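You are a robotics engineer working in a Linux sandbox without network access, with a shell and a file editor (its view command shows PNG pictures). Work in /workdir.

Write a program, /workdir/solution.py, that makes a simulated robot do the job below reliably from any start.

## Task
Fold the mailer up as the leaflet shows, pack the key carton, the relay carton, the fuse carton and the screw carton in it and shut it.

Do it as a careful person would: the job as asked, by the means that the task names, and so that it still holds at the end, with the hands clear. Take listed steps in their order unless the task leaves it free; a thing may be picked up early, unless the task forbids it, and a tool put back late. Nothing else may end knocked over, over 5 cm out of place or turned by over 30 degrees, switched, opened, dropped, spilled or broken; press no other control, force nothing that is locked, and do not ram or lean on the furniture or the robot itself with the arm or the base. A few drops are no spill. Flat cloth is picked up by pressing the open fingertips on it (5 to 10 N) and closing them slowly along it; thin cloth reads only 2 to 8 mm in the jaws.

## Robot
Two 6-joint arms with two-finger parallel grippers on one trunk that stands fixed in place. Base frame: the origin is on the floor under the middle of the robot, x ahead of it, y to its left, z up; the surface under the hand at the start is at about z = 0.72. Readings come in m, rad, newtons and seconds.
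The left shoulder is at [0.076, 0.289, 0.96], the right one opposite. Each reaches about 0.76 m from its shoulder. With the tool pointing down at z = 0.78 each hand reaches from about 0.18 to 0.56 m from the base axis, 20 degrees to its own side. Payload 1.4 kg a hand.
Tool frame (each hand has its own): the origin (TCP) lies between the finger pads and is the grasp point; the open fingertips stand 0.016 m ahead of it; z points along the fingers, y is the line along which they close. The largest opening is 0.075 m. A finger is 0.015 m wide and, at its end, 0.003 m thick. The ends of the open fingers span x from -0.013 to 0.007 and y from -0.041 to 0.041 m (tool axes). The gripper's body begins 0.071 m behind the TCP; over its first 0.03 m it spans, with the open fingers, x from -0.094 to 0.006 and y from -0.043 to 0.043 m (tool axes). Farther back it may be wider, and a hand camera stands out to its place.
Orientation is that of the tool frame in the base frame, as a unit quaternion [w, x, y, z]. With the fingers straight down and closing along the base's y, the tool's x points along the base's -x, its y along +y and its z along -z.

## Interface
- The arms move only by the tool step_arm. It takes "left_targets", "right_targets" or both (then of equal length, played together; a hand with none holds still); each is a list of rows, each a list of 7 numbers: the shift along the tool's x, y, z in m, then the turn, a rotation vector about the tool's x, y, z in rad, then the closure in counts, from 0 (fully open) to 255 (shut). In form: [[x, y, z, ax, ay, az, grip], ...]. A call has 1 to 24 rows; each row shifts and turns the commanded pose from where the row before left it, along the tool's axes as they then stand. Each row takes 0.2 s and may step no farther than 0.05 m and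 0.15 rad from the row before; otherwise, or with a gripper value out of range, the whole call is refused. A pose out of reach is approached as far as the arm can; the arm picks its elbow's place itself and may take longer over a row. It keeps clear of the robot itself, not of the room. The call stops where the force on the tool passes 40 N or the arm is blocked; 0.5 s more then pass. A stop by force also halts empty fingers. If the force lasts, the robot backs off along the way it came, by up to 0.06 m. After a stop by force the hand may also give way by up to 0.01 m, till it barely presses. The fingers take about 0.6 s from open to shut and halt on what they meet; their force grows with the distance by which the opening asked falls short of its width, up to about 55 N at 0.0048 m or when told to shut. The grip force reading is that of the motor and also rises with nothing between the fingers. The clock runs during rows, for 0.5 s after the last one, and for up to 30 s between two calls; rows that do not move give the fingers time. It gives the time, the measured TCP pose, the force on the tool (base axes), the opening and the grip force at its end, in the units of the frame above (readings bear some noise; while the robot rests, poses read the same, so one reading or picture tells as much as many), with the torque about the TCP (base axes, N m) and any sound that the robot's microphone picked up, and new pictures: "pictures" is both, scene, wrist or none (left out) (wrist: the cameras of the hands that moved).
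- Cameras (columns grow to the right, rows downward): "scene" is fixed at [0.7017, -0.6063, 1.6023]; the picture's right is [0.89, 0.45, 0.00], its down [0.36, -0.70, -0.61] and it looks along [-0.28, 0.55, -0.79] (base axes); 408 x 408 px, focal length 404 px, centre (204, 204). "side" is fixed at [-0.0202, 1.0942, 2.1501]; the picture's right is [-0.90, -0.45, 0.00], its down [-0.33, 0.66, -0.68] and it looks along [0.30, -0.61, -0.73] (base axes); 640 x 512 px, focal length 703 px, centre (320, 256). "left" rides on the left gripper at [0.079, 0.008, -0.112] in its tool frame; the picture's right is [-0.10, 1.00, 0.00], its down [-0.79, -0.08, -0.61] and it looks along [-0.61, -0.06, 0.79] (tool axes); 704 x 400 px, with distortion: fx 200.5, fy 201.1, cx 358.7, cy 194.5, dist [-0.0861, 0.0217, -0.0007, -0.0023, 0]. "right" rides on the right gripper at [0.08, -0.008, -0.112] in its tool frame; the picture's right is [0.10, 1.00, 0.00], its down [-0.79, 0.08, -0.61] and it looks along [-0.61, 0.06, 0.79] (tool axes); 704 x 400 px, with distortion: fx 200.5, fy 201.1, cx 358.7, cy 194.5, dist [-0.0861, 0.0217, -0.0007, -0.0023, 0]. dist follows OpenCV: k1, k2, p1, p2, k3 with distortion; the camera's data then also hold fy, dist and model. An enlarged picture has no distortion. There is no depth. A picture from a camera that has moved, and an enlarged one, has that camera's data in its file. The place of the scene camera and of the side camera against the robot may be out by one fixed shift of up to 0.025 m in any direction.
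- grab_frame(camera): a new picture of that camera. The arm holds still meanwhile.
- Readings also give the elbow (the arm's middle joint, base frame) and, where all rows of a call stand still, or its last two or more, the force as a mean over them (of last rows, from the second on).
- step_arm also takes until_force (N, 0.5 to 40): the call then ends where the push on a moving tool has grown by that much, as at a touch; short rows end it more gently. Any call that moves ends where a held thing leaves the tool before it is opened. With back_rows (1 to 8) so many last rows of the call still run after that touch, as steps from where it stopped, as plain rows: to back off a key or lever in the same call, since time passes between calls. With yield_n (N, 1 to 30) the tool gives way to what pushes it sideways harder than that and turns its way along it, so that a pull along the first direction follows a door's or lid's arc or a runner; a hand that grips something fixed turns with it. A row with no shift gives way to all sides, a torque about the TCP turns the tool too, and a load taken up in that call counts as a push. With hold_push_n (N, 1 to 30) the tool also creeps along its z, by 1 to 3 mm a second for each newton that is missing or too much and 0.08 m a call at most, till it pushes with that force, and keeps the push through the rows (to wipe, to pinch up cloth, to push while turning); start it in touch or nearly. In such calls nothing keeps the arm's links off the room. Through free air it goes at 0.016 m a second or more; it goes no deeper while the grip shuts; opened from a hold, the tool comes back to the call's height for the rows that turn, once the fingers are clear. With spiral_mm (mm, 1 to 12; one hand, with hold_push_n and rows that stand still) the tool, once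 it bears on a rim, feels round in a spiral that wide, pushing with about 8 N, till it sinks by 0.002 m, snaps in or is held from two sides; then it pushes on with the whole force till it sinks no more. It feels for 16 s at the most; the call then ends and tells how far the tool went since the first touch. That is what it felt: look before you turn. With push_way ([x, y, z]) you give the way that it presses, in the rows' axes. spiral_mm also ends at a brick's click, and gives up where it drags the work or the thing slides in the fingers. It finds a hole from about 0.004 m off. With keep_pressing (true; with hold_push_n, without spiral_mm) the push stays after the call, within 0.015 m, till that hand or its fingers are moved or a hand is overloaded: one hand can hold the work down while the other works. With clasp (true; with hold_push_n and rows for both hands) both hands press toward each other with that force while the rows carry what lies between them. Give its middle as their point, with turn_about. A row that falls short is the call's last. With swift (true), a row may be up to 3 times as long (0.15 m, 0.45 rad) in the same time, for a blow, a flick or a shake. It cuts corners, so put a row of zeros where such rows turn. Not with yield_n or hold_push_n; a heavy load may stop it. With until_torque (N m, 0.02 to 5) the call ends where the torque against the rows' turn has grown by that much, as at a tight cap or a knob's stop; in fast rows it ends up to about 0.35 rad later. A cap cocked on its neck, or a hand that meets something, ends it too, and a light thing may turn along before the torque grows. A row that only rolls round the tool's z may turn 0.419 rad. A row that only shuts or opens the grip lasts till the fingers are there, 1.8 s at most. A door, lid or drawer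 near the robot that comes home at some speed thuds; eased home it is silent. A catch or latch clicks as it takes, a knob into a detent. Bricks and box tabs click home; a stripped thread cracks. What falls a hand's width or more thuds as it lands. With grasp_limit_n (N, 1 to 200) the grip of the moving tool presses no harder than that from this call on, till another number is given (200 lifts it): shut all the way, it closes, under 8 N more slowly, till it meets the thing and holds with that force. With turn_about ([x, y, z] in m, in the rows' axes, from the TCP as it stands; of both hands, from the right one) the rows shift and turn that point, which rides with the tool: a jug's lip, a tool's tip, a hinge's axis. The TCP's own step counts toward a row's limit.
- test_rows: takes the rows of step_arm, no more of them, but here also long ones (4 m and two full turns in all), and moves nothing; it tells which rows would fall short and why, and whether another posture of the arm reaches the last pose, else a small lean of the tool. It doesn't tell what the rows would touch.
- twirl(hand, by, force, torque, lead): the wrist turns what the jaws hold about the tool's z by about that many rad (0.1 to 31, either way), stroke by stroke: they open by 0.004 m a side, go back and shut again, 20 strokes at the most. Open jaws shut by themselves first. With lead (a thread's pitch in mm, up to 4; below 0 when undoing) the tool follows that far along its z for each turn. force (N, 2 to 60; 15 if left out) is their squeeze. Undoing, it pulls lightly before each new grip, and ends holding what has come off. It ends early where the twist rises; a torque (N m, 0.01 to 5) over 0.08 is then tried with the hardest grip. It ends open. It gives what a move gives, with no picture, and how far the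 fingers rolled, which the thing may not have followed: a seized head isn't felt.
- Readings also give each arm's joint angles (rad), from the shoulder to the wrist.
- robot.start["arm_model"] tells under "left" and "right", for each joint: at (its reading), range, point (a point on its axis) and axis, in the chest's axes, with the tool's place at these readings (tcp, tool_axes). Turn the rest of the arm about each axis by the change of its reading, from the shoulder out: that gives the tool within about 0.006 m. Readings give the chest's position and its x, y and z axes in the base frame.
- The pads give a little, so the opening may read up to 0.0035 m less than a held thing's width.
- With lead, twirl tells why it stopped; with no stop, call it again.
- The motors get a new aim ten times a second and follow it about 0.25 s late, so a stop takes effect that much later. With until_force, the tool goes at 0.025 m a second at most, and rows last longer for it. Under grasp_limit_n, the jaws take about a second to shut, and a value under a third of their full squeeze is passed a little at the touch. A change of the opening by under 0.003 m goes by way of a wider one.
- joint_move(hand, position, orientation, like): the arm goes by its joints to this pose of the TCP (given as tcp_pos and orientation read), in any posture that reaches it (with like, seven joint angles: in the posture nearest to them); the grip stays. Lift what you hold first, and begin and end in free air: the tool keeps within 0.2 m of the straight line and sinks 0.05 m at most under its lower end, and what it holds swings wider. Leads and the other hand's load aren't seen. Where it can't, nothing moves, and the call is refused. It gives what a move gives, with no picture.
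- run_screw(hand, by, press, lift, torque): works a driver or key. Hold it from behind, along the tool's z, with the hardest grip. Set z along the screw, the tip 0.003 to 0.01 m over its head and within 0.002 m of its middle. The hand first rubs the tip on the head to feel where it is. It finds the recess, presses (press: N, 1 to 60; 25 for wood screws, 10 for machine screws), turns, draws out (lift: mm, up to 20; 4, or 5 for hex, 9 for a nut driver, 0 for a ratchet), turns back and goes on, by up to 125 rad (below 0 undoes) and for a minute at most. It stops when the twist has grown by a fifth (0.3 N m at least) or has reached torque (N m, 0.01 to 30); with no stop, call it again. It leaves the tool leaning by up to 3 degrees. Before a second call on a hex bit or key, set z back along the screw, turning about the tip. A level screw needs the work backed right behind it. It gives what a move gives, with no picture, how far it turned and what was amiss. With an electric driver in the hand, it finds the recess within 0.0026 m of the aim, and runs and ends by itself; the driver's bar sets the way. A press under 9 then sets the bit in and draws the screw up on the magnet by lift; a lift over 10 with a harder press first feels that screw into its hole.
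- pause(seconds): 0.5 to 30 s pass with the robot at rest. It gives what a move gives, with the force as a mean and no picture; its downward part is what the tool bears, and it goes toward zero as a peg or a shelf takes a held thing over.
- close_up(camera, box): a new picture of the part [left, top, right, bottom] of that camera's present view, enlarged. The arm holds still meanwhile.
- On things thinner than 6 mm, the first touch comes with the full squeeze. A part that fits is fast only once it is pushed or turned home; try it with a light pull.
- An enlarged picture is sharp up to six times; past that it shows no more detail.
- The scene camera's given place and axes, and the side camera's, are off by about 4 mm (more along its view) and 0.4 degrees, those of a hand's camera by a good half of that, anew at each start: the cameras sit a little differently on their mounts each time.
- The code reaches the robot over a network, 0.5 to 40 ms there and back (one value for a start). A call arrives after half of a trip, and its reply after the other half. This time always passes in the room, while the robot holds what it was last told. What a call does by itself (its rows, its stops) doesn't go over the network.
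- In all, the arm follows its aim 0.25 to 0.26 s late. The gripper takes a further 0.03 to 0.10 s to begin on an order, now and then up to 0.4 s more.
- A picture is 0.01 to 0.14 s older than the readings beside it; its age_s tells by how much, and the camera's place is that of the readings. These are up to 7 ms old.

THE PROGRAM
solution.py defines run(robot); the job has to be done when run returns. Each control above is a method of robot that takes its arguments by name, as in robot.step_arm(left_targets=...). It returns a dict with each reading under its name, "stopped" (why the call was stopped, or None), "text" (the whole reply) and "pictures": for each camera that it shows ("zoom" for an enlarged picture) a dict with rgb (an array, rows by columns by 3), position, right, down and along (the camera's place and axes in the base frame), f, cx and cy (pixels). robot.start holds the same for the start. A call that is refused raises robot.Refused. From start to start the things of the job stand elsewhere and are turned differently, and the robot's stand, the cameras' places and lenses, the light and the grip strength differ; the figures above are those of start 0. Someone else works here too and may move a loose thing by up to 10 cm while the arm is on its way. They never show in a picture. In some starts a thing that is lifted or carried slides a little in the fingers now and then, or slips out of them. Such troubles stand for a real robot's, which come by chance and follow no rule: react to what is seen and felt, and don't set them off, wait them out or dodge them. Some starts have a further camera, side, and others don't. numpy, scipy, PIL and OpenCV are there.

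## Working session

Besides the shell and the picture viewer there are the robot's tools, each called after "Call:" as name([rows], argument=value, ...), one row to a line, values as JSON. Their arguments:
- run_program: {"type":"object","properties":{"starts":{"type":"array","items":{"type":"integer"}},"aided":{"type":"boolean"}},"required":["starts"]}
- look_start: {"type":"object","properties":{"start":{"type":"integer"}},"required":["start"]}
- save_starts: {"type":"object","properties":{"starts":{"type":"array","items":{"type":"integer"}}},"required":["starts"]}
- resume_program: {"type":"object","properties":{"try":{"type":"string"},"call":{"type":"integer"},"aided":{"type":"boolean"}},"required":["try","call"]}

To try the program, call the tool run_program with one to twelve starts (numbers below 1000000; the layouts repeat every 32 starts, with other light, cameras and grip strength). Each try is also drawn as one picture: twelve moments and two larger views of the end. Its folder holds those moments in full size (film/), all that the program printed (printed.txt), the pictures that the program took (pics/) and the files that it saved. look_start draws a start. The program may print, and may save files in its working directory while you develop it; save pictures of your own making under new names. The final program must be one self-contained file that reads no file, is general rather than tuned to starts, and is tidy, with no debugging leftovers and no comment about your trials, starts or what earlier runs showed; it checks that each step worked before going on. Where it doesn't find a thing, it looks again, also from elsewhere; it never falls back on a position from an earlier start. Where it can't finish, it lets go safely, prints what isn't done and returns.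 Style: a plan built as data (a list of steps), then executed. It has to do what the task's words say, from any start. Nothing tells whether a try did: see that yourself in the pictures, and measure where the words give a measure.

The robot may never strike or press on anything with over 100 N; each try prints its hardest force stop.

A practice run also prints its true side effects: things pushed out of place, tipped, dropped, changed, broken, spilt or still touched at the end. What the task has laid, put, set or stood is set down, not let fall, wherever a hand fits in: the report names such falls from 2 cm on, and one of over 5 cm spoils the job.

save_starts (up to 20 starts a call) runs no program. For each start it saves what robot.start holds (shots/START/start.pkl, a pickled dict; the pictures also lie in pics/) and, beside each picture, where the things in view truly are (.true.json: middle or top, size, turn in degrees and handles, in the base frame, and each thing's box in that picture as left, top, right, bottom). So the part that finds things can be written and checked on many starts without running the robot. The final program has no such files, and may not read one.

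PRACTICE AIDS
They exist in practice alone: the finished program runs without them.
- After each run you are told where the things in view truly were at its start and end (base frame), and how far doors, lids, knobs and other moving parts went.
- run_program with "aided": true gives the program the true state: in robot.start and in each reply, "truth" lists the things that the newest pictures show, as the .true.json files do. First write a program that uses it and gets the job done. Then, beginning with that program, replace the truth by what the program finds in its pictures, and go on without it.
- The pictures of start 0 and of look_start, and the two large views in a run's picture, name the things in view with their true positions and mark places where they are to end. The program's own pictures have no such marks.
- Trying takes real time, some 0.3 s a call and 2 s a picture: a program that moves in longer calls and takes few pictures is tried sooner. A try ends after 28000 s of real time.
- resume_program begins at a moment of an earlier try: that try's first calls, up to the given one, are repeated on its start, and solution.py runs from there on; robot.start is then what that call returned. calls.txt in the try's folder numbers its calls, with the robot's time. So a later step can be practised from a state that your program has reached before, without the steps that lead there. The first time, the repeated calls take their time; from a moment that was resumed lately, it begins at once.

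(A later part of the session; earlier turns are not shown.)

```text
truly, parts that move: mailer right back ear turns from 90 (shut) to 0 (open) degrees: 0 at the start, -63.1 to 172 on the way, 89.6 at the end; mailer right wall top turns from 90 (shut) to 0 (open) degrees: 0 at the start, -0.8 to 98.9 on the way, 92.7 at the end; mailer right inner wall turns from 90 (shut) to 0 (open) degrees: 0 at the start, -0.1 to 108.8 on the way, 86.6 at the end; mailer right lid wing turns from 90 (shut) to 0 (open) degrees: 0 at the start, -18.4 to 172 on the way, 94.8 at the end; mailer right outer wall turns from 90 (shut) to 0 (open) degrees: 0 at the start, -0.9 to 90.7 on the way, 89.6 at the end; mailer back wall turns from 90 (shut) to 0 (open) degrees: -0 at the start, -0.1 to 158.3 on the way, 90.8 at the end; mailer lid turns from 90 (shut) to 0 (open) degrees: -0 at the start, -3.6 to 91 on the way, 91 at the end; mailer right front ear turns from 90 (shut) to 0 (open) degrees: -0 at the start, -59.5 to 172 on the way, 89.5 at the end
Could not pack the fuse carton: the fuse carton was missed
The mailer is folded, packed and shut.

start 210: the program ran to its end; ended at 340 s after 180 calls; force stops 0; side effects: none; picture: runs/097_start210/film.png
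truly, at the start (base frame, m): mailer middle [0.308, -0.212, 0.721], turned -132.0 degrees; key carton middle [0.381, 0.232, 0.728], turned -131.0 degrees; mailer inside top [0.311, -0.215, 0.723], turned -132.0 degrees; relay carton middle [0.352, 0.069, 0.73], turned 161.0 degrees; fuse carton middle [0.233, -0.535, 0.728], turned 101.0 degrees; screw carton middle [0.265, -0.446, 0.728], turned 13.0 degrees; mailer left front ear middle [0.325, -0.056, 0.721], turned to -0.0 degrees (shut 90.0, open 0.0); mailer front wall middle [0.239, -0.151, 0.721], turned to 0.0 degrees (shut 90.0, open 0.0); mailer left outer wall middle [0.398, -0.112, 0.721], turned to 0.0 degrees (shut 90.0, open 0.0); mailer left wall top middle [0.422, -0.086, 0.721], turned to 0.0 degrees (shut 90.0, open 0.0); mailer left inner wall middle [0.444, -0.06, 0.721], turned to 0.0 degrees (shut 90.0, open 0.0); mailer right back ear middle [0.292, -0.368, 0.721], turned to 0.0 degrees (shut 90.0, open 0.0); mailer right outer wall middle [0.219, -0.313, 0.721], turned to 0.0 degrees (shut 90.0, open 0.0); mailer right lid wing middle [0.37, -0.422, 0.721], turned to 0.0 degrees (shut 90.0, open 0.0); mailer right front ear middle [0.155, -0.246, 0.721], turned to -0.0 degrees (shut 90.0, open 0.0); mailer right wall top middle [0.195, -0.339, 0.721], turned to 0.0 degrees (shut 90.0, open 0.0)
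truly, at the end (base frame, m): mailer middle [0.403, -0.124, 0.722], turned -85.0 degrees; key carton middle [0.402, -0.513, 0.728], turned 179.0 degrees; mailer inside top [0.407, -0.123, 0.723], turned -85.0 degrees; relay carton middle [0.451, 0.307, 0.73], turned 5.0 degrees; fuse carton middle [0.233, -0.535, 0.728], turned 101.0 degrees; screw carton middle [0.308, -0.571, 0.728], turned -2.0 degrees; mailer right front ear middle [0.333, -0.252, 0.75], turned to -36.6 degrees (shut 90.0, open 0.0); mailer left inner wall middle [0.386, 0.08, 0.722], turned to -0.0 degrees (shut 90.0, open 0.0); mailer right inner wall middle [0.419, -0.327, 0.722], turned to 0.0 degrees (shut 90.0, open 0.0); mailer right wall top middle [0.416, -0.293, 0.722], turned to 0.1 degrees (shut 90.0, open 0.0); mailer left wall top middle [0.389, 0.046, 0.722], turned to 0.0 degrees (shut 90.0, open 0.0); mailer right outer wall middle [0.413, -0.258, 0.722], turned to -0.0 degrees (shut 90.0, open 0.0); mailer left front ear middle [0.313, -0.008, 0.75], turned to -36.6 degrees (shut 90.0, open 0.0); mailer left outer wall middle [0.392, 0.011, 0.722], turned to 0.1 degrees (shut 90.0, open 0.0); mailer left back ear middle [0.48, 0.01, 0.737], turned to 0.0 degrees (shut 90.0, open 0.0); mailer right back ear middle [0.5, -0.244, 0.737], turned to 0.1 degrees (shut 90.0, open 0.0)
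truly, parts that move: mailer left front ear turns from 90 (shut) to 0 (open) degrees: -0 at the start, -72.9 to 0.3 on the way, -36.6 at the end; mailer front wall turns from 90 (shut) to 0 (open) degrees: 0 at the start, 0 to 160.1 on the way, 85.8 at the end; mailer left outer wall turns from 90 (shut) to 0 (open) degrees: 0 at the start, 0 to 0.1 on the way, 0.1 at the end; mailer left wall top turns from 90 (shut) to 0 (open) degrees: 0 at the start, 0 to 0 on the way, 0 at the end; mailer left inner wall turns from 90 (shut) to 0 (open) degrees: 0 at the start, 0 to 0 on the way, -0 at the end; mailer right back ear turns from 90 (shut) to 0 (open) degrees: 0 at the start, -0.3 to 0.1 on the way, 0.1 at the end; mailer right outer wall turns from 90 (shut) to 0 (open) degrees: 0 at the start, -0.2 to 0.7 on the way, -0 at the end; mailer right lid wing turns from 90 (shut) to 0 (open) degrees: 0 at the start, 0 to 33.8 on the way, 14.6 at the end
Could not lift the back wall: the mailer is not seen
Could not get a clear view: the mailer is not seen
Could not get a clear view: the mailer is not seen
Could not get a clear view: the mailer is not seen
Not done: lift the back wall; fold the back wall up; bring the mailer within reach of both hands; fold the right back ear in; fold the right front ear in; fold the left back ear in; fold the left front ear in; bend the right side flap up; bend the left side flap up; square the front wall; square the back wall; fold the right side wall up and lock it; fold the left side wall up and lock it; press the right side wall home; press the left side wall home; bring the box in front of the robot; pack the key carton; pack the relay carton; pack the fuse carton; pack the screw carton; fold the right wing; fold the left wing and the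 tuck flap; swing the lid down; press the lid shut

start 200: the program ran to its end; ended at 377 s after 209 calls; force stops 0; side effects: none; picture: runs/097_start200/film.png
truly, at the start (base frame, m): mailer middle [0.404, -0.093, 0.721], turned -116.0 degrees; key carton middle [0.381, 0.209, 0.728], turned -159.0 degrees; mailer inside top [0.408, -0.095, 0.723], turned -116.0 degrees; relay carton middle [0.285, 0.107, 0.73], turned -124.0 degrees; fuse carton middle [0.358, -0.458, 0.728], turned 35.0 degrees; screw carton middle [0.452, -0.43, 0.728], turned 23.0 degrees; mailer right inner wall middle [0.315, -0.277, 0.721], turned to 0.0 degrees (shut 90.0, open 0.0); mailer right wall top middle [0.33, -0.246, 0.721], turned to 0.0 degrees (shut 90.0, open 0.0); mailer right back ear middle [0.431, -0.248, 0.721], turned to 0.0 degrees (shut 90.0, open 0.0); mailer right outer wall middle [0.345, -0.215, 0.721], turned to 0.0 degrees (shut 90.0, open 0.0); mailer right lid wing middle [0.52, -0.278, 0.721], turned to 0.0 degrees (shut 90.0, open 0.0); mailer front wall middle [0.321, -0.053, 0.721], turned to 0.0 degrees (shut 90.0, open 0.0); mailer left front ear middle [0.377, 0.061, 0.721], turned to -0.0 degrees (shut 90.0, open 0.0); mailer right front ear middle [0.266, -0.168, 0.721], turned to -0.0 degrees (shut 90.0, open 0.0); mailer back wall middle [0.488, -0.134, 0.721], turned to -0.0 degrees (shut 90.0, open 0.0); mailer left outer wall middle [0.463, 0.028, 0.721], turned to 0.0 degrees (shut 90.0, open 0.0)
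truly, at the end (base frame, m): mailer middle [0.403, -0.16, 0.722], turned -87.0 degrees; key carton middle [0.374, 0.321, 0.728], turned -180.0 degrees; mailer inside top [0.407, -0.16, 0.723], turned -87.0 degrees; relay carton middle [0.276, -0.477, 0.73], turned 89.0 degrees; fuse carton middle [0.356, -0.555, 0.728], turned -91.0 degrees; screw carton middle [0.475, -0.457, 0.728], turned -90.0 degrees; mailer right front ear middle [0.328, -0.285, 0.751], turned to -37.7 degrees (shut 90.0, open 0.0); mailer right wall top middle [0.411, -0.33, 0.722], turned to 0.0 degrees (shut 90.0, open 0.0); mailer left inner wall middle [0.394, 0.044, 0.722], turned to -0.0 degrees (shut 90.0, open 0.0); mailer right inner wall middle [0.412, -0.364, 0.722], turned to 0.0 degrees (shut 90.0, open 0.0); mailer right outer wall middle [0.409, -0.295, 0.722], turned to -0.0 degrees (shut 90.0, open 0.0); mailer left wall top middle [0.395, 0.01, 0.722], turned to 0.1 degrees (shut 90.0, open 0.0); mailer left front ear middle [0.317, -0.042, 0.751], turned to -37.7 degrees (shut 90.0, open 0.0); mailer left outer wall middle [0.397, -0.025, 0.722], turned to 0.1 degrees (shut 90.0, open 0.0); mailer right back ear middle [0.495, -0.283, 0.738], turned to 0.1 degrees (shut 90.0, open 0.0); mailer left back ear middle [0.484, -0.029, 0.738], turned to 0.0 degrees (shut 90.0, open 0.0)
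truly, parts that move: mailer right inner wall turns from 90 (shut) to 0 (open) degrees: 0 at the start, 0 to 0.1 on the way, 0 at the end; mailer right wall top turns from 90 (shut) to 0 (open) degrees: 0 at the start, -0.1 to 0.1 on the way, 0 at the end; mailer right back ear turns from 90 (shut) to 0 (open) degrees: 0 at the start, 0 to 0.1 on the way, 0.1 at the end; mailer right outer wall turns from 90 (shut) to 0 (open) degrees: 0 at the start, 0 to 0.3 on the way, -0 at the end; mailer right lid wing turns from 90 (shut) to 0 (open) degrees: 0 at the start, 0 to 33.7 on the way, 14.2 at the end; mailer front wall turns from 90 (shut) to 0 (open) degrees: 0 at the start, 0 to 160.7 on the way, 86.3 at the end; mailer left front ear turns from 90 (shut) to 0 (open) degrees: -0 at the start, -76 to -0 on the way, -37.7 at the end; mailer right front ear turns from 90 (shut) to 0 (open) degrees: -0 at the start, -76 to -0 on the way, -37.7 at the end
Could not lift the back wall: the mailer is not seen
Could not get a clear view: the mailer is not seen
Could not get a clear view: the mailer is not seen
Could not get a clear view: the mailer is not seen
Not done: lift the back wall; fold the back wall up; bring the mailer within reach of both hands; fold the right back ear in; fold the right front ear in; fold the left back ear in; fold the left front ear in; bend the right side flap up; bend the left side flap up; square the front wall; square the back wall; fold the right side wall up and lock it; fold the left side wall up and lock it; press the right side wall home; press the left side wall home; bring the box in front of the robot; pack the key carton; pack the relay carton; pack the fuse carton; pack the screw carton; fold the right wing; fold the left wing and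 the tuck flap; swing the lid down; press the lid shut

start 204: the program ran to its end; ended at 941 s after 518 calls; force stops 0; side effects: none; picture: runs/097_start204/film.png
truly, at the start (base frame, m): mailer middle [0.471, -0.148, 0.721], turned -122.0 degrees; key carton middle [0.496, 0.143, 0.728], turned -125.0 degrees; mailer inside top [0.474, -0.15, 0.723], turned -122.0 degrees; relay carton middle [0.604, 0.156, 0.73], turned -108.0 degrees; fuse carton middle [0.513, -0.479, 0.728], turned 66.0 degrees; screw carton middle [0.486, -0.406, 0.728], turned -165.0 degrees; display circuit board middle [0.413, 0.519, 0.738], turned -91.0 degrees; mailer right front ear middle [0.325, -0.207, 0.721], turned to -0.0 degrees (shut 90.0, open 0.0); mailer right wall top middle [0.38, -0.291, 0.721], turned to 0.0 degrees (shut 90.0, open 0.0); mailer right outer wall middle [0.398, -0.262, 0.721], turned to 0.0 degrees (shut 90.0, open 0.0); mailer right inner wall middle [0.361, -0.32, 0.721], turned to 0.0 degrees (shut 90.0, open 0.0); display circuit board middle [0.491, 0.519, 0.738], turned -89.0 degrees; mailer right back ear middle [0.48, -0.305, 0.721], turned to 0.0 degrees (shut 90.0, open 0.0); hold-down bar middle [0.53, 0.408, 0.735], turned -90.0 degrees; hold-down bar middle [0.53, 0.363, 0.735], turned -90.0 degrees; mailer front wall middle [0.392, -0.098, 0.721], turned to 0.0 degrees (shut 90.0, open 0.0)
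truly, at the end (base frame, m): mailer middle [0.403, -0.012, 0.721], turned -92.0 degrees; key carton middle [0.441, -0.014, 0.731], turned 89.0 degrees; mailer inside top [0.407, -0.012, 0.723], turned -92.0 degrees; relay carton middle [0.389, 0.032, 0.733], turned 105.0 degrees; fuse carton middle [0.389, -0.018, 0.731], turned 177.0 degrees; screw carton middle [0.39, -0.061, 0.731], turned -1.0 degrees; mailer left wall top middle [0.407, 0.088, 0.784], turned to 91.9 degrees (shut 90.0, open 0.0); mailer right wall top middle [0.4, -0.112, 0.784], turned to 91.9 degrees (shut 90.0, open 0.0); mailer left front ear middle [0.372, 0.089, 0.752], turned to 89.5 degrees (shut 90.0, open 0.0); mailer left outer wall middle [0.407, 0.091, 0.753], turned to 89.6 degrees (shut 90.0, open 0.0); mailer right outer wall middle [0.4, -0.115, 0.753], turned to 89.6 degrees (shut 90.0, open 0.0); mailer right front ear middle [0.366, -0.111, 0.752], turned to 89.5 degrees (shut 90.0, open 0.0); mailer left inner wall middle [0.407, 0.084, 0.753], turned to 87.5 degrees (shut 90.0, open 0.0); mailer right inner wall middle [0.4, -0.108, 0.753], turned to 87.4 degrees (shut 90.0, open 0.0); mailer right lid wing middle [0.401, -0.102, 0.759], turned to 94.9 degrees (shut 90.0, open 0.0); mailer left lid wing middle [0.407, 0.075, 0.759], turned to 103.3 degrees (shut 90.0, open 0.0)
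truly, parts that move: mailer right front ear turns from 90 (shut) to 0 (open) degrees: -0 at the start, -75.8 to 172 on the way, 89.5 at the end; mailer right wall top turns from 90 (shut) to 0 (open) degrees: 0 at the start, -0.7 to 99.1 on the way, 91.9 at the end; mailer right outer wall turns from 90 (shut) to 0 (open) degrees: 0 at the start, -1.1 to 90.4 on the way, 89.6 at the end; mailer right inner wall turns from 90 (shut) to 0 (open) degrees: 0 at the start, -0.3 to 110.8 on the way, 87.4 at the end; mailer right back ear turns from 90 (shut) to 0 (open) degrees: 0 at the start, -71.9 to 172 on the way, 89.6 at the end; mailer front wall turns from 90 (shut) to 0 (open) degrees: 0 at the start, -0.1 to 160.7 on the way, 89.1 at the end; mailer left front ear turns from 90 (shut) to 0 (open) degrees: -0 at the start, -75.8 to 172 on the way, 89.5 at the end; mailer left outer wall turns from 90 (shut) to 0 (open) degrees: 0 at the start, -2 to 90.4 on the way, 89.6 at the end
The mailer is folded, packed and shut.

start 213: the program ran to its end; ended at 884 s after 477 calls; force stops 0; side effects: none; picture: runs/097_start213/film.png
truly, at the start (base frame, m): mailer middle [0.422, -0.002, 0.722], turned -82.0 degrees; key carton middle [0.5, 0.276, 0.728], turned 86.0 degrees; mailer inside top [0.425, -0.001, 0.723], turned -82.0 degrees; relay carton middle [0.599, 0.249, 0.73], turned 66.0 degrees; fuse carton middle [0.357, -0.466, 0.728], turned -148.0 degrees; screw carton middle [0.562, -0.324, 0.728], turned 14.0 degrees; mailer right front ear middle [0.349, -0.141, 0.722], turned to 0.0 degrees (shut 90.0, open 0.0); mailer right wall top middle [0.446, -0.17, 0.722], turned to 0.0 degrees (shut 90.0, open 0.0); mailer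 right inner wall middle [0.451, -0.204, 0.722], turned to 0.0 degrees (shut 90.0, open 0.0); mailer right outer wall middle [0.441, -0.135, 0.722], turned to 0.0 degrees (shut 90.0, open 0.0); mailer front wall middle [0.33, -0.015, 0.722], turned to 0.0 degrees (shut 90.0, open 0.0); mailer right back ear middle [0.53, -0.115, 0.721], turned to 0.0 degrees (shut 90.0, open 0.0); display circuit board middle [0.363, 0.619, 0.738], turned -91.0 degrees; hold-down bar middle [0.48, 0.463, 0.735], turned -90.0 degrees; hold-down bar middle [0.48, 0.508, 0.735], turned -90.0 degrees; display circuit board middle [0.441, 0.619, 0.738], turned -89.0 degrees
truly, at the end (base frame, m): mailer middle [0.378, -0.004, 0.721], turned -89.0 degrees; key carton middle [0.419, 0.0, 0.731], turned -86.0 degrees; mailer inside top [0.382, -0.004, 0.723], turned -89.0 degrees; relay carton middle [0.368, 0.04, 0.733], turned -89.0 degrees; fuse carton middle [0.368, -0.013, 0.731], turned 1.0 degrees; screw carton middle [0.37, -0.057, 0.731], turned -180.0 degrees; mailer left wall top middle [0.376, 0.096, 0.784], turned to 91.9 degrees (shut 90.0, open 0.0); mailer right wall top middle [0.381, -0.104, 0.784], turned to 92.2 degrees (shut 90.0, open 0.0); mailer left front ear middle [0.341, 0.095, 0.752], turned to 89.5 degrees (shut 90.0, open 0.0); mailer left outer wall middle [0.375, 0.1, 0.753], turned to 89.6 degrees (shut 90.0, open 0.0); mailer right front ear middle [0.346, -0.105, 0.752], turned to 89.5 degrees (shut 90.0, open 0.0); mailer right outer wall middle [0.381, -0.107, 0.753], turned to 89.6 degrees (shut 90.0, open 0.0); mailer left inner wall middle [0.376, 0.093, 0.753], turned to 87.4 degrees (shut 90.0, open 0.0); mailer left lid wing middle [0.376,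 0.083, 0.759], turned to 103.3 degrees (shut 90.0, open 0.0); mailer right inner wall middle [0.38, -0.1, 0.753], turned to 87.1 degrees (shut 90.0, open 0.0); mailer right lid wing middle [0.38, -0.094, 0.759], turned to 94.5 degrees (shut 90.0, open 0.0)
truly, parts that move: mailer right front ear turns from 90 (shut) to 0 (open) degrees: 0 at the start, -75 to 172 on the way, 89.5 at the end; mailer right wall top turns from 90 (shut) to 0 (open) degrees: 0 at the start, -0.7 to 99.3 on the way, 92.2 at the end; mailer right inner wall turns from 90 (shut) to 0 (open) degrees: 0 at the start, 0 to 110.4 on the way, 87.1 at the end; mailer right outer wall turns from 90 (shut) to 0 (open) degrees: 0 at the start, -0.9 to 90.4 on the way, 89.6 at the end; mailer front wall turns from 90 (shut) to 0 (open) degrees: 0 at the start, 0 to 160.5 on the way, 89.1 at the end; mailer right back ear turns from 90 (shut) to 0 (open) degrees: 0 at the start, -73.5 to 172 on the way, 89.6 at the end; mailer left outer wall turns from 90 (shut) to 0 (open) degrees: 0 at the start, -1.6 to 90.4 on the way, 89.6 at the end; mailer left wall top turns from 90 (shut) to 0 (open) degrees: 0 at the start, -0.9 to 98.7 on the way, 91.9 at the end
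The mailer is folded, packed and shut.

start 195: the program ran to its end; ended at 849 s after 470 calls; force stops 0; side effects: none; picture: runs/097_start195/film.png
truly, at the start (base frame, m): mailer middle [0.421, -0.014, 0.721], turned -101.0 degrees; key carton middle [0.454, 0.414, 0.728], turned 159.0 degrees; mailer inside top [0.424, -0.014, 0.723], turned -101.0 degrees; relay carton middle [0.42, 0.281, 0.73], turned -128.0 degrees; fuse carton middle [0.438, -0.319, 0.728], turned 115.0 degrees; screw carton middle [0.549, -0.362, 0.728], turned -89.0 degrees; mailer right front ear middle [0.306, -0.121, 0.721], turned to -0.0 degrees (shut 90.0, open 0.0); mailer right outer wall middle [0.395, -0.146, 0.721], turned to 0.0 degrees (shut 90.0, open 0.0); mailer right wall top middle [0.388, -0.18, 0.721], turned to 0.0 degrees (shut 90.0, open 0.0); mailer front wall middle [0.329, 0.004, 0.721], turned to 0.0 degrees (shut 90.0, open 0.0); mailer right inner wall middle [0.382, -0.214, 0.721], turned to 0.0 degrees (shut 90.0, open 0.0); mailer left front ear middle [0.355, 0.129, 0.721], turned to -0.0 degrees (shut 90.0, open 0.0); mailer right back ear middle [0.486, -0.156, 0.721], turned to 0.0 degrees (shut 90.0, open 0.0); mailer left outer wall middle [0.446, 0.119, 0.721], turned to 0.0 degrees (shut 90.0, open 0.0); mailer left wall top middle [0.453, 0.153, 0.721], turned to 0.0 degrees (shut 90.0, open 0.0); mailer left inner wall middle [0.459, 0.187, 0.721], turned to 0.0 degrees (shut 90.0, open 0.0)
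truly, at the end (base frame, m): mailer middle [0.388, -0.015, 0.721], turned -93.0 degrees; key carton middle [0.424, -0.018, 0.731], turned 88.0 degrees; mailer inside top [0.392, -0.015, 0.723], turned -93.0 degrees; relay carton middle [0.379, 0.027, 0.733], turned 86.0 degrees; fuse carton middle [0.376, -0.022, 0.731], turned 176.0 degrees; mailer right wall top middle [0.382, -0.115, 0.784], turned to 91.8 degrees (shut 90.0, open 0.0); mailer left wall top middle [0.393, 0.085, 0.784], turned to 92.2 degrees (shut 90.0, open 0.0); mailer left front ear middle [0.359, 0.087, 0.752], turned to 89.5 degrees (shut 90.0, open 0.0); mailer right outer wall middle [0.382, -0.118, 0.753], turned to 89.6 degrees (shut 90.0, open 0.0); mailer left outer wall middle [0.393, 0.088, 0.753], turned to 89.6 degrees (shut 90.0, open 0.0); mailer right front ear middle [0.348, -0.113, 0.752], turned to 89.5 degrees (shut 90.0, open 0.0); mailer right inner wall middle [0.383, -0.111, 0.753], turned to 87.6 degrees (shut 90.0, open 0.0); mailer left inner wall middle [0.393, 0.081, 0.753], turned to 87.1 degrees (shut 90.0, open 0.0); mailer right lid wing middle [0.383, -0.105, 0.759], turned to 95.4 degrees (shut 90.0, open 0.0); mailer left lid wing middle [0.393, 0.072, 0.759], turned to 103.1 degrees (shut 90.0, open 0.0); mailer right back ear middle [0.416, -0.117, 0.751], turned to 89.6 degrees (shut 90.0, open 0.0)
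truly, parts that move: mailer right front ear turns from 90 (shut) to 0 (open) degrees: -0 at the start, -76.4 to 172 on the way, 89.5 at the end; mailer right outer wall turns from 90 (shut) to 0 (open) degrees: 0 at the start, -1 to 90.4 on the way, 89.6 at the end; mailer right wall top turns from 90 (shut) to 0 (open) degrees: 0 at the start, -0.8 to 98.2 on the way, 91.8 at the end; mailer front wall turns from 90 (shut) to 0 (open) degrees: 0 at the start, 0 to 160.8 on the way, 89.1 at the end; mailer right inner wall turns from 90 (shut) to 0 (open) degrees: 0 at the start, 0 to 111.1 on the way, 87.6 at the end; mailer left front ear turns from 90 (shut) to 0 (open) degrees: -0 at the start, -76.4 to 172 on the way, 89.5 at the end; mailer right back ear turns from 90 (shut) to 0 (open) degrees: 0 at the start, -71.2 to 172 on the way, 89.6 at the end; mailer left outer wall turns from 90 (shut) to 0 (open) degrees: 0 at the start, -1.3 to 90.4 on the way, 89.6 at the end
The mailer is folded, packed and shut.

start 199: the program ran to its end; ended at 850 s after 468 calls; force stops 0; side effects: none; picture: runs/097_start199/film.png
truly, at the start (base frame, m): mailer middle [0.376, -0.102, 0.721], turned -134.0 degrees; key carton middle [0.401, 0.208, 0.728], turned -137.0 degrees; mailer inside top [0.378, -0.104, 0.723], turned -134.0 degrees; relay carton middle [0.229, 0.207, 0.73], turned -106.0 degrees; fuse carton middle [0.34, -0.528, 0.728], turned -3.0 degrees; screw carton middle [0.334, -0.367, 0.728], turned 134.0 degrees; mailer right back ear middle [0.352, -0.257, 0.721], turned to 0.0 degrees (shut 90.0, open 0.0); mailer right lid wing middle [0.427, -0.314, 0.721], turned to 0.0 degrees (shut 90.0, open 0.0); mailer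 front wall middle [0.309, -0.037, 0.721], turned to 0.0 degrees (shut 90.0, open 0.0); mailer right wall top middle [0.257, -0.223, 0.721], turned to 0.0 degrees (shut 90.0, open 0.0); mailer right outer wall middle [0.281, -0.198, 0.721], turned to 0.0 degrees (shut 90.0, open 0.0); mailer right inner wall middle [0.233, -0.247, 0.721], turned to 0.0 degrees (shut 90.0, open 0.0); mailer left front ear middle [0.4, 0.054, 0.721], turned to -0.0 degrees (shut 90.0, open 0.0); mailer lid middle [0.507, -0.231, 0.721], turned to -0.0 degrees (shut 90.0, open 0.0); mailer back wall middle [0.442, -0.167, 0.721], turned to -0.0 degrees (shut 90.0, open 0.0); mailer right front ear middle [0.221, -0.128, 0.721], turned to -0.0 degrees (shut 90.0, open 0.0)
truly, at the end (base frame, m): mailer middle [0.379, -0.009, 0.721], turned -91.0 degrees; key carton middle [0.417, -0.011, 0.731], turned 91.0 degrees; mailer inside top [0.383, -0.009, 0.723], turned -91.0 degrees; relay carton middle [0.367, 0.032, 0.733], turned 90.0 degrees; screw carton middle [0.368, -0.062, 0.731], turned 179.0 degrees; mailer left wall top middle [0.38, 0.091, 0.784], turned to 92.0 degrees (shut 90.0, open 0.0); mailer right wall top middle [0.378, -0.109, 0.784], turned to 91.9 degrees (shut 90.0, open 0.0); mailer left front ear middle [0.345, 0.091, 0.752], turned to 89.5 degrees (shut 90.0, open 0.0); mailer left outer wall middle [0.38, 0.094, 0.753], turned to 89.6 degrees (shut 90.0, open 0.0); mailer right front ear middle [0.343, -0.109, 0.752], turned to 89.5 degrees (shut 90.0, open 0.0); mailer right outer wall middle [0.377, -0.113, 0.753], turned to 89.6 degrees (shut 90.0, open 0.0); mailer left inner wall middle [0.38, 0.087, 0.753], turned to 87.4 degrees (shut 90.0, open 0.0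); mailer right inner wall middle [0.378, -0.106, 0.753], turned to 87.5 degrees (shut 90.0, open 0.0); mailer left lid wing middle [0.38, 0.077, 0.759], turned to 103.3 degrees (shut 90.0, open 0.0); mailer left back ear middle [0.413, 0.091, 0.751], turned to 89.6 degrees (shut 90.0, open 0.0); mailer right back ear middle [0.411, -0.11, 0.751], turned to 89.6 degrees (shut 90.0, open 0.0)
truly, parts that move: mailer right back ear turns from 90 (shut) to 0 (open) degrees: 0 at the start, -73.7 to 172 on the way, 89.6 at the end; mailer right lid wing turns from 90 (shut) to 0 (open) degrees: 0 at the start, -18.6 to 172 on the way, 94.7 at the end; mailer front wall turns from 90 (shut) to 0 (open) degrees: 0 at the start, 0 to 160.7 on the way, 89.1 at the end; mailer right wall top turns from 90 (shut) to 0 (open) degrees: 0 at the start, -0.8 to 98.9 on the way, 91.9 at the end; mailer right outer wall turns from 90 (shut) to 0 (open) degrees: 0 at the start, -1 to 90.4 on the way, 89.6 at the end; mailer right inner wall turns from 90 (shut) to 0 (open) degrees: 0 at the start, -0.3 to 110.8 on the way, 87.5 at the end; mailer left front ear turns from 90 (shut) to 0 (open) degrees: -0 at the start, -75.8 to 172 on the way, 89.5 at the end; mailer lid turns from 90 (shut) to 0 (open) degrees: -0 at the start, -13.2 to 91 on the way, 91 at the end
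The mailer is folded, packed and shut.

start 197: the program ran to its end; ended at 865 s after 479 calls; force stops 0; side effects: none; picture: runs/097_start197/film.png
truly, at the start (base frame, m): mailer middle [0.45, -0.071, 0.721], turned 13.0 degrees; key carton middle [0.309, 0.294, 0.728], turned 22.0 degrees; mailer inside top [0.449, -0.067, 0.723], turned 13.0 degrees; relay carton middle [0.504, 0.346, 0.73], turned 106.0 degrees; fuse carton middle [0.38, -0.411, 0.728], turned 61.0 degrees; screw carton middle [0.438, -0.315, 0.728], turned -149.0 degrees; mailer lid middle [0.408, 0.109, 0.721], turned to -0.0 degrees (shut 90.0, open 0.0); mailer tuck flap middle [0.388, 0.194, 0.721], turned to -0.0 degrees (shut 90.0, open 0.0); mailer left lid wing middle [0.295, 0.083, 0.721], turned to 0.0 degrees (shut 90.0, open 0.0); mailer back wall middle [0.429, 0.02, 0.721], turned to -0.0 degrees (shut 90.0, open 0.0); mailer left wall top middle [0.285, -0.11, 0.721], turned to 0.0 degrees (shut 90.0, open 0.0); mailer left front ear middle [0.347, -0.189, 0.721], turned to -0.0 degrees (shut 90.0, open 0.0); mailer left inner wall middle [0.251, -0.118, 0.721], turned to 0.0 degrees (shut 90.0, open 0.0); mailer left outer wall middle [0.319, -0.102, 0.721], turned to 0.0 degrees (shut 90.0, open 0.0); mailer right lid wing middle [0.52, 0.136, 0.721], turned to 0.0 degrees (shut 90.0, open 0.0); mailer left back ear middle [0.305, -0.011, 0.721], turned to 0.0 degrees (shut 90.0, open 0.0)
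truly, at the end (base frame, m): mailer middle [0.38, 0.004, 0.721], turned -91.0 degrees; key carton middle [0.423, 0.005, 0.731], turned -87.0 degrees; mailer inside top [0.384, 0.004, 0.723], turned -91.0 degrees; relay carton middle [0.37, 0.047, 0.733], turned 89.0 degrees; mailer left wall top middle [0.381, 0.105, 0.784], turned to 92.1 degrees (shut 90.0, open 0.0); mailer right wall top middle [0.378, -0.096, 0.784], turned to 92.6 degrees (shut 90.0, open 0.0); mailer left front ear middle [0.347, 0.105, 0.752], turned to 89.6 degrees (shut 90.0, open 0.0); mailer left outer wall middle [0.381, 0.108, 0.753], turned to 89.6 degrees (shut 90.0, open 0.0); mailer right outer wall middle [0.378, -0.099, 0.753], turned to 89.6 degrees (shut 90.0, open 0.0); mailer right front ear middle [0.344, -0.095, 0.752], turned to 89.5 degrees (shut 90.0, open 0.0); mailer left inner wall middle [0.381, 0.101, 0.753], turned to 87.2 degrees (shut 90.0, open 0.0); mailer right inner wall middle [0.378, -0.092, 0.753], turned to 86.7 degrees (shut 90.0, open 0.0); mailer right lid wing middle [0.379, -0.086, 0.759], turned to 94.3 degrees (shut 90.0, open 0.0); mailer left lid wing middle [0.381, 0.091, 0.759], turned to 103.2 degrees (shut 90.0, open 0.0); mailer right back ear middle [0.412, -0.096, 0.751], turned to 89.6 degrees (shut 90.0, open 0.0); mailer left back ear middle [0.415, 0.104, 0.751], turned to 89.6 degrees (shut 90.0, open 0.0)
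truly, parts that move: mailer lid turns from 90 (shut) to 0 (open) degrees: -0 at the start, -11.8 to 91 on the way, 91 at the end; mailer tuck flap turns from 90 (shut) to 0 (open) degrees: -0 at the start, -0 to 128.7 on the way, 88.6 at the end; mailer left lid wing turns from 90 (shut) to 0 (open) degrees: 0 at the start, -0.3 to 172 on the way, 103.2 at the end; mailer back wall turns from 90 (shut) to 0 (open) degrees: -0 at the start, -0.1 to 160.1 on the way, 91.2 at the end; mailer left wall top turns from 90 (shut) to 0 (open) degrees: 0 at the start, -0.9 to 99.1 on the way, 92.1 at the end; mailer left front ear turns from 90 (shut) to 0 (open) degrees: -0 at the start, -76.8 to 172 on the way, 89.6 at the end; mailer left inner wall turns from 90 (shut) to 0 (open) degrees: 0 at the start, 0 to 109.7 on the way, 87.2 at the end; mailer left outer wall turns from 90 (shut) to 0 (open) degrees: 0 at the start, -2.5 to 90.4 on the way, 89.6 at the end
The mailer is folded, packed and shut.

start 219: the program ran to its end; ended at 866 s after 471 calls; force stops 0; side effects: none; picture: runs/097_start219/film.png
truly, at the start (base frame, m): mailer middle [0.419, -0.052, 0.721], turned -100.0 degrees; key carton middle [0.485, 0.297, 0.728], turned 101.0 degrees; mailer inside top [0.423, -0.053, 0.723], turned -100.0 degrees; relay carton middle [0.398, 0.259, 0.73], turned 90.0 degrees; fuse carton middle [0.338, -0.397, 0.728], turned -48.0 degrees; screw carton middle [0.555, -0.352, 0.728], turned -123.0 degrees; mailer left front ear middle [0.351, 0.089, 0.721], turned to -0.0 degrees (shut 90.0, open 0.0); mailer right inner wall middle [0.383, -0.253, 0.721], turned to 0.0 degrees (shut 90.0, open 0.0); mailer right wall top middle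 [0.389, -0.219, 0.721], turned to 0.0 degrees (shut 90.0, open 0.0); mailer right outer wall middle [0.395, -0.185, 0.721], turned to 0.0 degrees (shut 90.0, open 0.0); mailer right front ear middle [0.306, -0.161, 0.721], turned to -0.0 degrees (shut 90.0, open 0.0); mailer front wall middle [0.327, -0.036, 0.721], turned to 0.0 degrees (shut 90.0, open 0.0); mailer left outer wall middle [0.442, 0.081, 0.721], turned to 0.0 degrees (shut 90.0, open 0.0); mailer right back ear middle [0.487, -0.194, 0.721], turned to 0.0 degrees (shut 90.0, open 0.0); mailer left wall top middle [0.449, 0.115, 0.721], turned to 0.0 degrees (shut 90.0, open 0.0); mailer left inner wall middle [0.455, 0.149, 0.721], turned to 0.0 degrees (shut 90.0, open 0.0)
truly, at the end (base frame, m): mailer middle [0.379, -0.012, 0.721], turned -89.0 degrees; key carton middle [0.419, -0.012, 0.731], turned 93.0 degrees; mailer inside top [0.383, -0.012, 0.723], turned -89.0 degrees; relay carton middle [0.368, 0.028, 0.733], turned 92.0 degrees; fuse carton middle [0.37, -0.021, 0.731], turned 1.0 degrees; screw carton middle [0.371, -0.064, 0.731], turned 1.0 degrees; mailer left wall top middle [0.376, 0.088, 0.784], turned to 92.2 degrees (shut 90.0, open 0.0); mailer right wall top middle [0.381, -0.112, 0.784], turned to 91.8 degrees (shut 90.0, open 0.0); mailer left outer wall middle [0.376, 0.092, 0.753], turned to 89.6 degrees (shut 90.0, open 0.0); mailer left front ear middle [0.342, 0.087, 0.752], turned to 89.5 degrees (shut 90.0, open 0.0); mailer right outer wall middle [0.381, -0.116, 0.753], turned to 89.6 degrees (shut 90.0, open 0.0); mailer left inner wall middle [0.377, 0.084, 0.753], turned to 87.1 degrees (shut 90.0, open 0.0); mailer right inner wall middle [0.381, -0.108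, 0.753], turned to 87.5 degrees (shut 90.0, open 0.0); mailer left lid wing middle [0.377, 0.075, 0.759], turned to 103.2 degrees (shut 90.0, open 0.0); mailer right lid wing middle [0.381, -0.102, 0.759], turned to 94.7 degrees (shut 90.0, open 0.0); mailer left back ear middle [0.41, 0.089, 0.751], turned to 89.6 degrees (shut 90.0, open 0.0)
truly, parts that move: mailer left front ear turns from 90 (shut) to 0 (open) degrees: -0 at the start, -74.6 to 172 on the way, 89.5 at the end; mailer right inner wall turns from 90 (shut) to 0 (open) degrees: 0 at the start, -0.2 to 107 on the way, 87.5 at the end; mailer right wall top turns from 90 (shut) to 0 (open) degrees: 0 at the start, -0.8 to 98.7 on the way, 91.8 at the end; mailer right outer wall turns from 90 (shut) to 0 (open) degrees: 0 at the start, -0.8 to 90.4 on the way, 89.6 at the end; mailer right front ear turns from 90 (shut) to 0 (open) degrees: -0 at the start, -74.6 to 172 on the way, 89.5 at the end; mailer front wall turns from 90 (shut) to 0 (open) degrees: 0 at the start, 0 to 160.4 on the way, 89.1 at the end; mailer left outer wall turns from 90 (shut) to 0 (open) degrees: 0 at the start, -1.4 to 90.4 on the way, 89.6 at the end; mailer right back ear turns from 90 (shut) to 0 (open) degrees: 0 at the start, -73.3 to 172 on the way, 89.6 at the end
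The mailer is folded, packed and shut.

start 223: the program ran to its end; ended at 917 s after 501 calls; force stops 0; side effects: none; picture: runs/097_start223/film.png
truly, at the start (base frame, m): mailer middle [0.407, 0.0, 0.721], turned -122.0 degrees; key carton middle [0.276, 0.223, 0.728], turned -45.0 degrees; mailer inside top [0.41, -0.002, 0.723], turned -122.0 degrees; relay carton middle [0.402, 0.26, 0.73], turned -152.0 degrees; fuse carton middle [0.23, -0.289, 0.728], turned -128.0 degrees; screw carton middle [0.379, -0.49, 0.728], turned -132.0 degrees; mailer left front ear middle [0.396, 0.157, 0.721], turned to -0.0 degrees (shut 90.0, open 0.0); mailer front wall middle [0.328, 0.049, 0.721], turned to 0.0 degrees (shut 90.0, open 0.0); mailer left outer wall middle [0.478, 0.115, 0.721], turned to 0.0 degrees (shut 90.0, open 0.0); mailer right back ear middle [0.418, -0.156, 0.721], turned to 0.0 degrees (shut 90.0, open 0.0); mailer left wall top middle [0.496, 0.145, 0.721], turned to 0.0 degrees (shut 90.0, open 0.0); mailer right lid wing middle [0.504, -0.195, 0.721], turned to 0.0 degrees (shut 90.0, open 0.0); mailer right inner wall middle [0.3, -0.173, 0.721], turned to 0.0 degrees (shut 90.0, open 0.0); mailer right wall top middle [0.318, -0.144, 0.721], turned to 0.0 degrees (shut 90.0, open 0.0); mailer left inner wall middle [0.514, 0.174, 0.721], turned to 0.0 degrees (shut 90.0, open 0.0); mailer right outer wall middle [0.336, -0.115, 0.721], turned to 0.0 degrees (shut 90.0, open 0.0)
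truly, at the end (base frame, m): mailer middle [0.383, 0.003, 0.721], turned -89.0 degrees; key carton middle [0.421, 0.004, 0.731], turned -87.0 degrees; mailer inside top [0.387, 0.003, 0.723], turned -89.0 degrees; relay carton middle [0.37, 0.044, 0.733], turned 93.0 degrees; screw carton middle [0.375, -0.054, 0.731], turned 1.0 degrees; mailer left wall top middle [0.382, 0.103, 0.784], turned to 92.1 degrees (shut 90.0, open 0.0); mailer right wall top middle [0.384, -0.097, 0.784], turned to 92.8 degrees (shut 90.0, open 0.0); mailer left front ear middle [0.347, 0.103, 0.752], turned to 89.5 degrees (shut 90.0, open 0.0); mailer left outer wall middle [0.382, 0.106, 0.753], turned to 89.6 degrees (shut 90.0, open 0.0); mailer right outer wall middle [0.384, -0.101, 0.753], turned to 89.6 degrees (shut 90.0, open 0.0); mailer right front ear middle [0.349, -0.098, 0.752], turned to 89.5 degrees (shut 90.0, open 0.0); mailer left inner wall middle [0.382, 0.099, 0.753], turned to 87.3 degrees (shut 90.0, open 0.0); mailer right inner wall middle [0.384, -0.094, 0.753], turned to 86.6 degrees (shut 90.0, open 0.0); mailer right lid wing middle [0.384, -0.087, 0.759], turned to 94.7 degrees (shut 90.0, open 0.0); mailer left lid wing middle [0.382, 0.09, 0.759], turned to 103.2 degrees (shut 90.0, open 0.0); mailer right back ear middle [0.417, -0.097, 0.751], turned to 89.6 degrees (shut 90.0, open 0.0)
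truly, parts that move: mailer left front ear turns from 90 (shut) to 0 (open) degrees: -0 at the start, -75 to 172 on the way, 89.5 at the end; mailer front wall turns from 90 (shut) to 0 (open) degrees: 0 at the start, 0 to 160.6 on the way, 89.1 at the end; mailer left outer wall turns from 90 (shut) to 0 (open) degrees: 0 at the start, -1.1 to 90.4 on the way, 89.6 at the end; mailer right back ear turns from 90 (shut) to 0 (open) degrees: 0 at the start, -67.5 to 172 on the way, 89.6 at the end; mailer left wall top turns from 90 (shut) to 0 (open) degrees: 0 at the start, -1 to 99.4 on the way, 92.1 at the end; mailer right lid wing turns from 90 (shut) to 0 (open) degrees: 0 at the start, -18.6 to 172 on the way, 94.7 at the end; mailer right inner wall turns from 90 (shut) to 0 (open) degrees: 0 at the start, 0 to 108.4 on the way, 86.6 at the end; mailer right wall top turns from 90 (shut) to 0 (open) degrees: 0 at the start, -0.6 to 99 on the way, 92.8 at the end
Could not fold the back wall up: the back panel stands at 69 degrees
The mailer is folded, packed and shut.
```

```bash
cd /workdir; ls; wc -l src/*.py; ls runs | tail -20; cat src/p7_job.py
```

```text
dev
pics
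runs
shots
solution.py
src
start0
v
   94 src/p1_geom.py
  129 src/p2_arm.py
   76 src/p3_mailer.py
  188 src/p4_see.py
  156 src/p5a_track.py
   87 src/p5b_bench.py
  124 src/p6_rig.py
  133 src/p7_job.py
  190 src/p8a_prepare.py
  223 src/p8b_cartons.py
  335 src/p8c_fold.py
  141 src/p8d_shut.py
   63 src/p9_plan.py
 1939 total
096_start173
096_start174
096_start177
096_start179
096_start180
096_start183
096_start184
096_start189
097_start195
097_start197
097_start199
097_start200
097_start203
097_start204
097_start206
097_start210
097_start211
097_start213
097_start219
097_start223


# ---------------------------------------------------------------- the job
# Side 1 is the right, side -1 the left. Waypoints are written for the right hand and mirrored for the left.

RIGHT, LEFT = 1, -1
ROOM = flat_frame(0, 0, -90)
REST = to((200, -30, 120), stance(30, 5, 100), opening=0, tip=TIP)


def hand_of(side):
    return HANDS[side > 0]


def mirror(point, side):
    across, fingers = np.diag([side, 1., 1]), np.diag([1., side, 1])
    return point | {key: change(point[key]) for key, change in (
        ('p', across.dot), ('push', across.dot), ('tip', fingers.dot), ('R', lambda R: across @ R @ fingers)) if point[key] is not None}


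def on(panel, point, angles):
    """A point of the flat blank, and its panel's axes, with the creases at these angles."""
    T = panel_frames(angles)[panel]
    return apply(T, point), T[:3, :3]


class Job(Rig):
    """The robot with what it knows of the mailer, the cartons and the bench."""

    def __init__(self, robot):
        super().__init__(robot)
        self.place, self.angles = None, dict.fromkeys(NAMES[1:], 0.)
        self.cartons, self.bench, self.route, self.held, self.troubles = {}, None, None, None, []

    def arm(self, side):
        return self.arms[hand_of(side)]

    def failures(self, word=''):
        """How often the present step has failed, with this word in the reason."""
        return sum(word in trouble for trouble in self.troubles)

    def near(self):
        """The place nearest to the mailer's round which both hands move freely."""
        return flat_frame(np.clip(self.place[0, 3], 360, 420), np.clip(self.place[1, 3], -120, 0), -90)

    def tip(self, side):
        """Where this hand's working point is."""
        return apply(inv(self.place) @ self.arm(side).pose(), self.arm(side).tip) * (side, 1, 1)

    def aim(self, side):
        return apply(inv(self.place) @ self.arm(side).aim, self.arm(side).tip) * (side, 1, 1)

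    def go(self, side, own=None, other=None, place=None, **options):
        paths = {hand_of(s): [mirror(point, s) for point in as_list(path)] for s, path in ((side, own), (-side, other)) if path}
        self.move(self.place if place is None else place, paths, **options)

    def steer(self, side, path, **options):
        """Go point by point, leaning against what holds the hand back."""
        for point in path:
            self.go(side, point, wait=0, **options)
            self.arm(side).steer()

    def relax(self, side):
        self.arm(side).bias = np.zeros(6)

    def grip(self, side, force):
        push = self.place[:3, :3].T @ self.arm(side).push * (side, 1, 1)
        self.go(side, to(opening=0, push=push), grasp_limit_n=force)
        return self.arm(side).gap

    def open(self, side, opening):
        self.go(side, to(opening=opening), wait=2, grasp_limit_n=200)

    def hold(self, side, ready, spot, R):
        """This hand goes along `ready` while the other one presses the mailer down at `spot`."""
        if self.held == (side, spot):
            return self.go(side, ready, wait=2)
        self.release()
        self.go(side, ready, [to((*spot, 110), R, opening=0, tip=TIP), to((*spot, 15), speed=20), to((*spot, 2), push=(0, 0, -2), speed=4),
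                              to(push=(0, 0, -2)), to(push=(0, 0, -20))], wait=2)
        self.held = side, spot

    def release(self):
        if self.held:
            side, self.held = self.held[0], None
            self.go(side, other=[to(), to((*self.aim(-side)[:2], 110), speed=25), REST])

    def rest(self):
        self.release()
        self.go(RIGHT, REST, REST, self.near(), wait=2)
        self.anchor()

    def recover(self, sight):
        """Get the hands clear, and see how things stand: `sight` names the loose creases, or is a way to look."""
        self.held = None
        self.draw_back()
        if self.place is not None:
            self.go(RIGHT, *(to((*self.aim(side)[:2], max(self.aim(side)[2], 130))) for side in (RIGHT, LEFT)), speed=20)
            self.rest()
        if callable(sight):
            sight(self)
        elif sight is not None:
            self.see(sight)

    def see(self, loose=(), side=None):
        """Look with the free hands, and update the mailer's place and the angles of the loose creases."""
        sides = [side] if side else [self.held[0]] if self.held else [LEFT, RIGHT]
        for again in range(3):
            views = self.look(*map(hand_of, sides))
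            track = Track(views, self.place, self.angles).fit(loose)
            if track.share < .6:
                guesses = [Track(views, self.place, self.angles).search()]
                guesses += [] if any(self.angles.values()) else [Track(views, find_blank(views)[0], self.angles)]
                track = max(track, *(guess.fit(loose) for guess in guesses), key=lambda t: t.share)
            if track.share > .5 and track.found > 40:
                self.place = track.place
                return self.angles.update({name: track.angles[name] for name in creases_in(loose)})
            self.move(np.eye(4), {hand_of(s): to(apply(self.arm(s).aim, self.arm(s).tip) + (0, -25 * s, 25)) for s in sides}, wait=2)
        raise Trouble('the mailer is not seen')

    def see_closely(self, side):
        """The place of the flat panels as this hand sees them from where it hovers."""
        view = self.look(hand_of(side))[0]
        flat = [name for name in NAMES if all(abs(a) < 5 for crease, a in self.angles.items() if carried_by(name, crease))]
        T, _, found = fit_flat(view, self.place, flat)
        shift = untwist(inv(self.place) @ view.pose @ T)
        if found < 50 or np.abs(shift[:3]).max() > 15 or np.abs(shift[3:]).max() > .06:
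            raise Trouble('the mailer is not where it was')
        return view.pose @ T

    def expect(self, name, low, high):
        if not low <= self.angles[name] <= high:
            raise Trouble(f'the {name} panel stands at {self.angles[name]:.0f} degrees')
```

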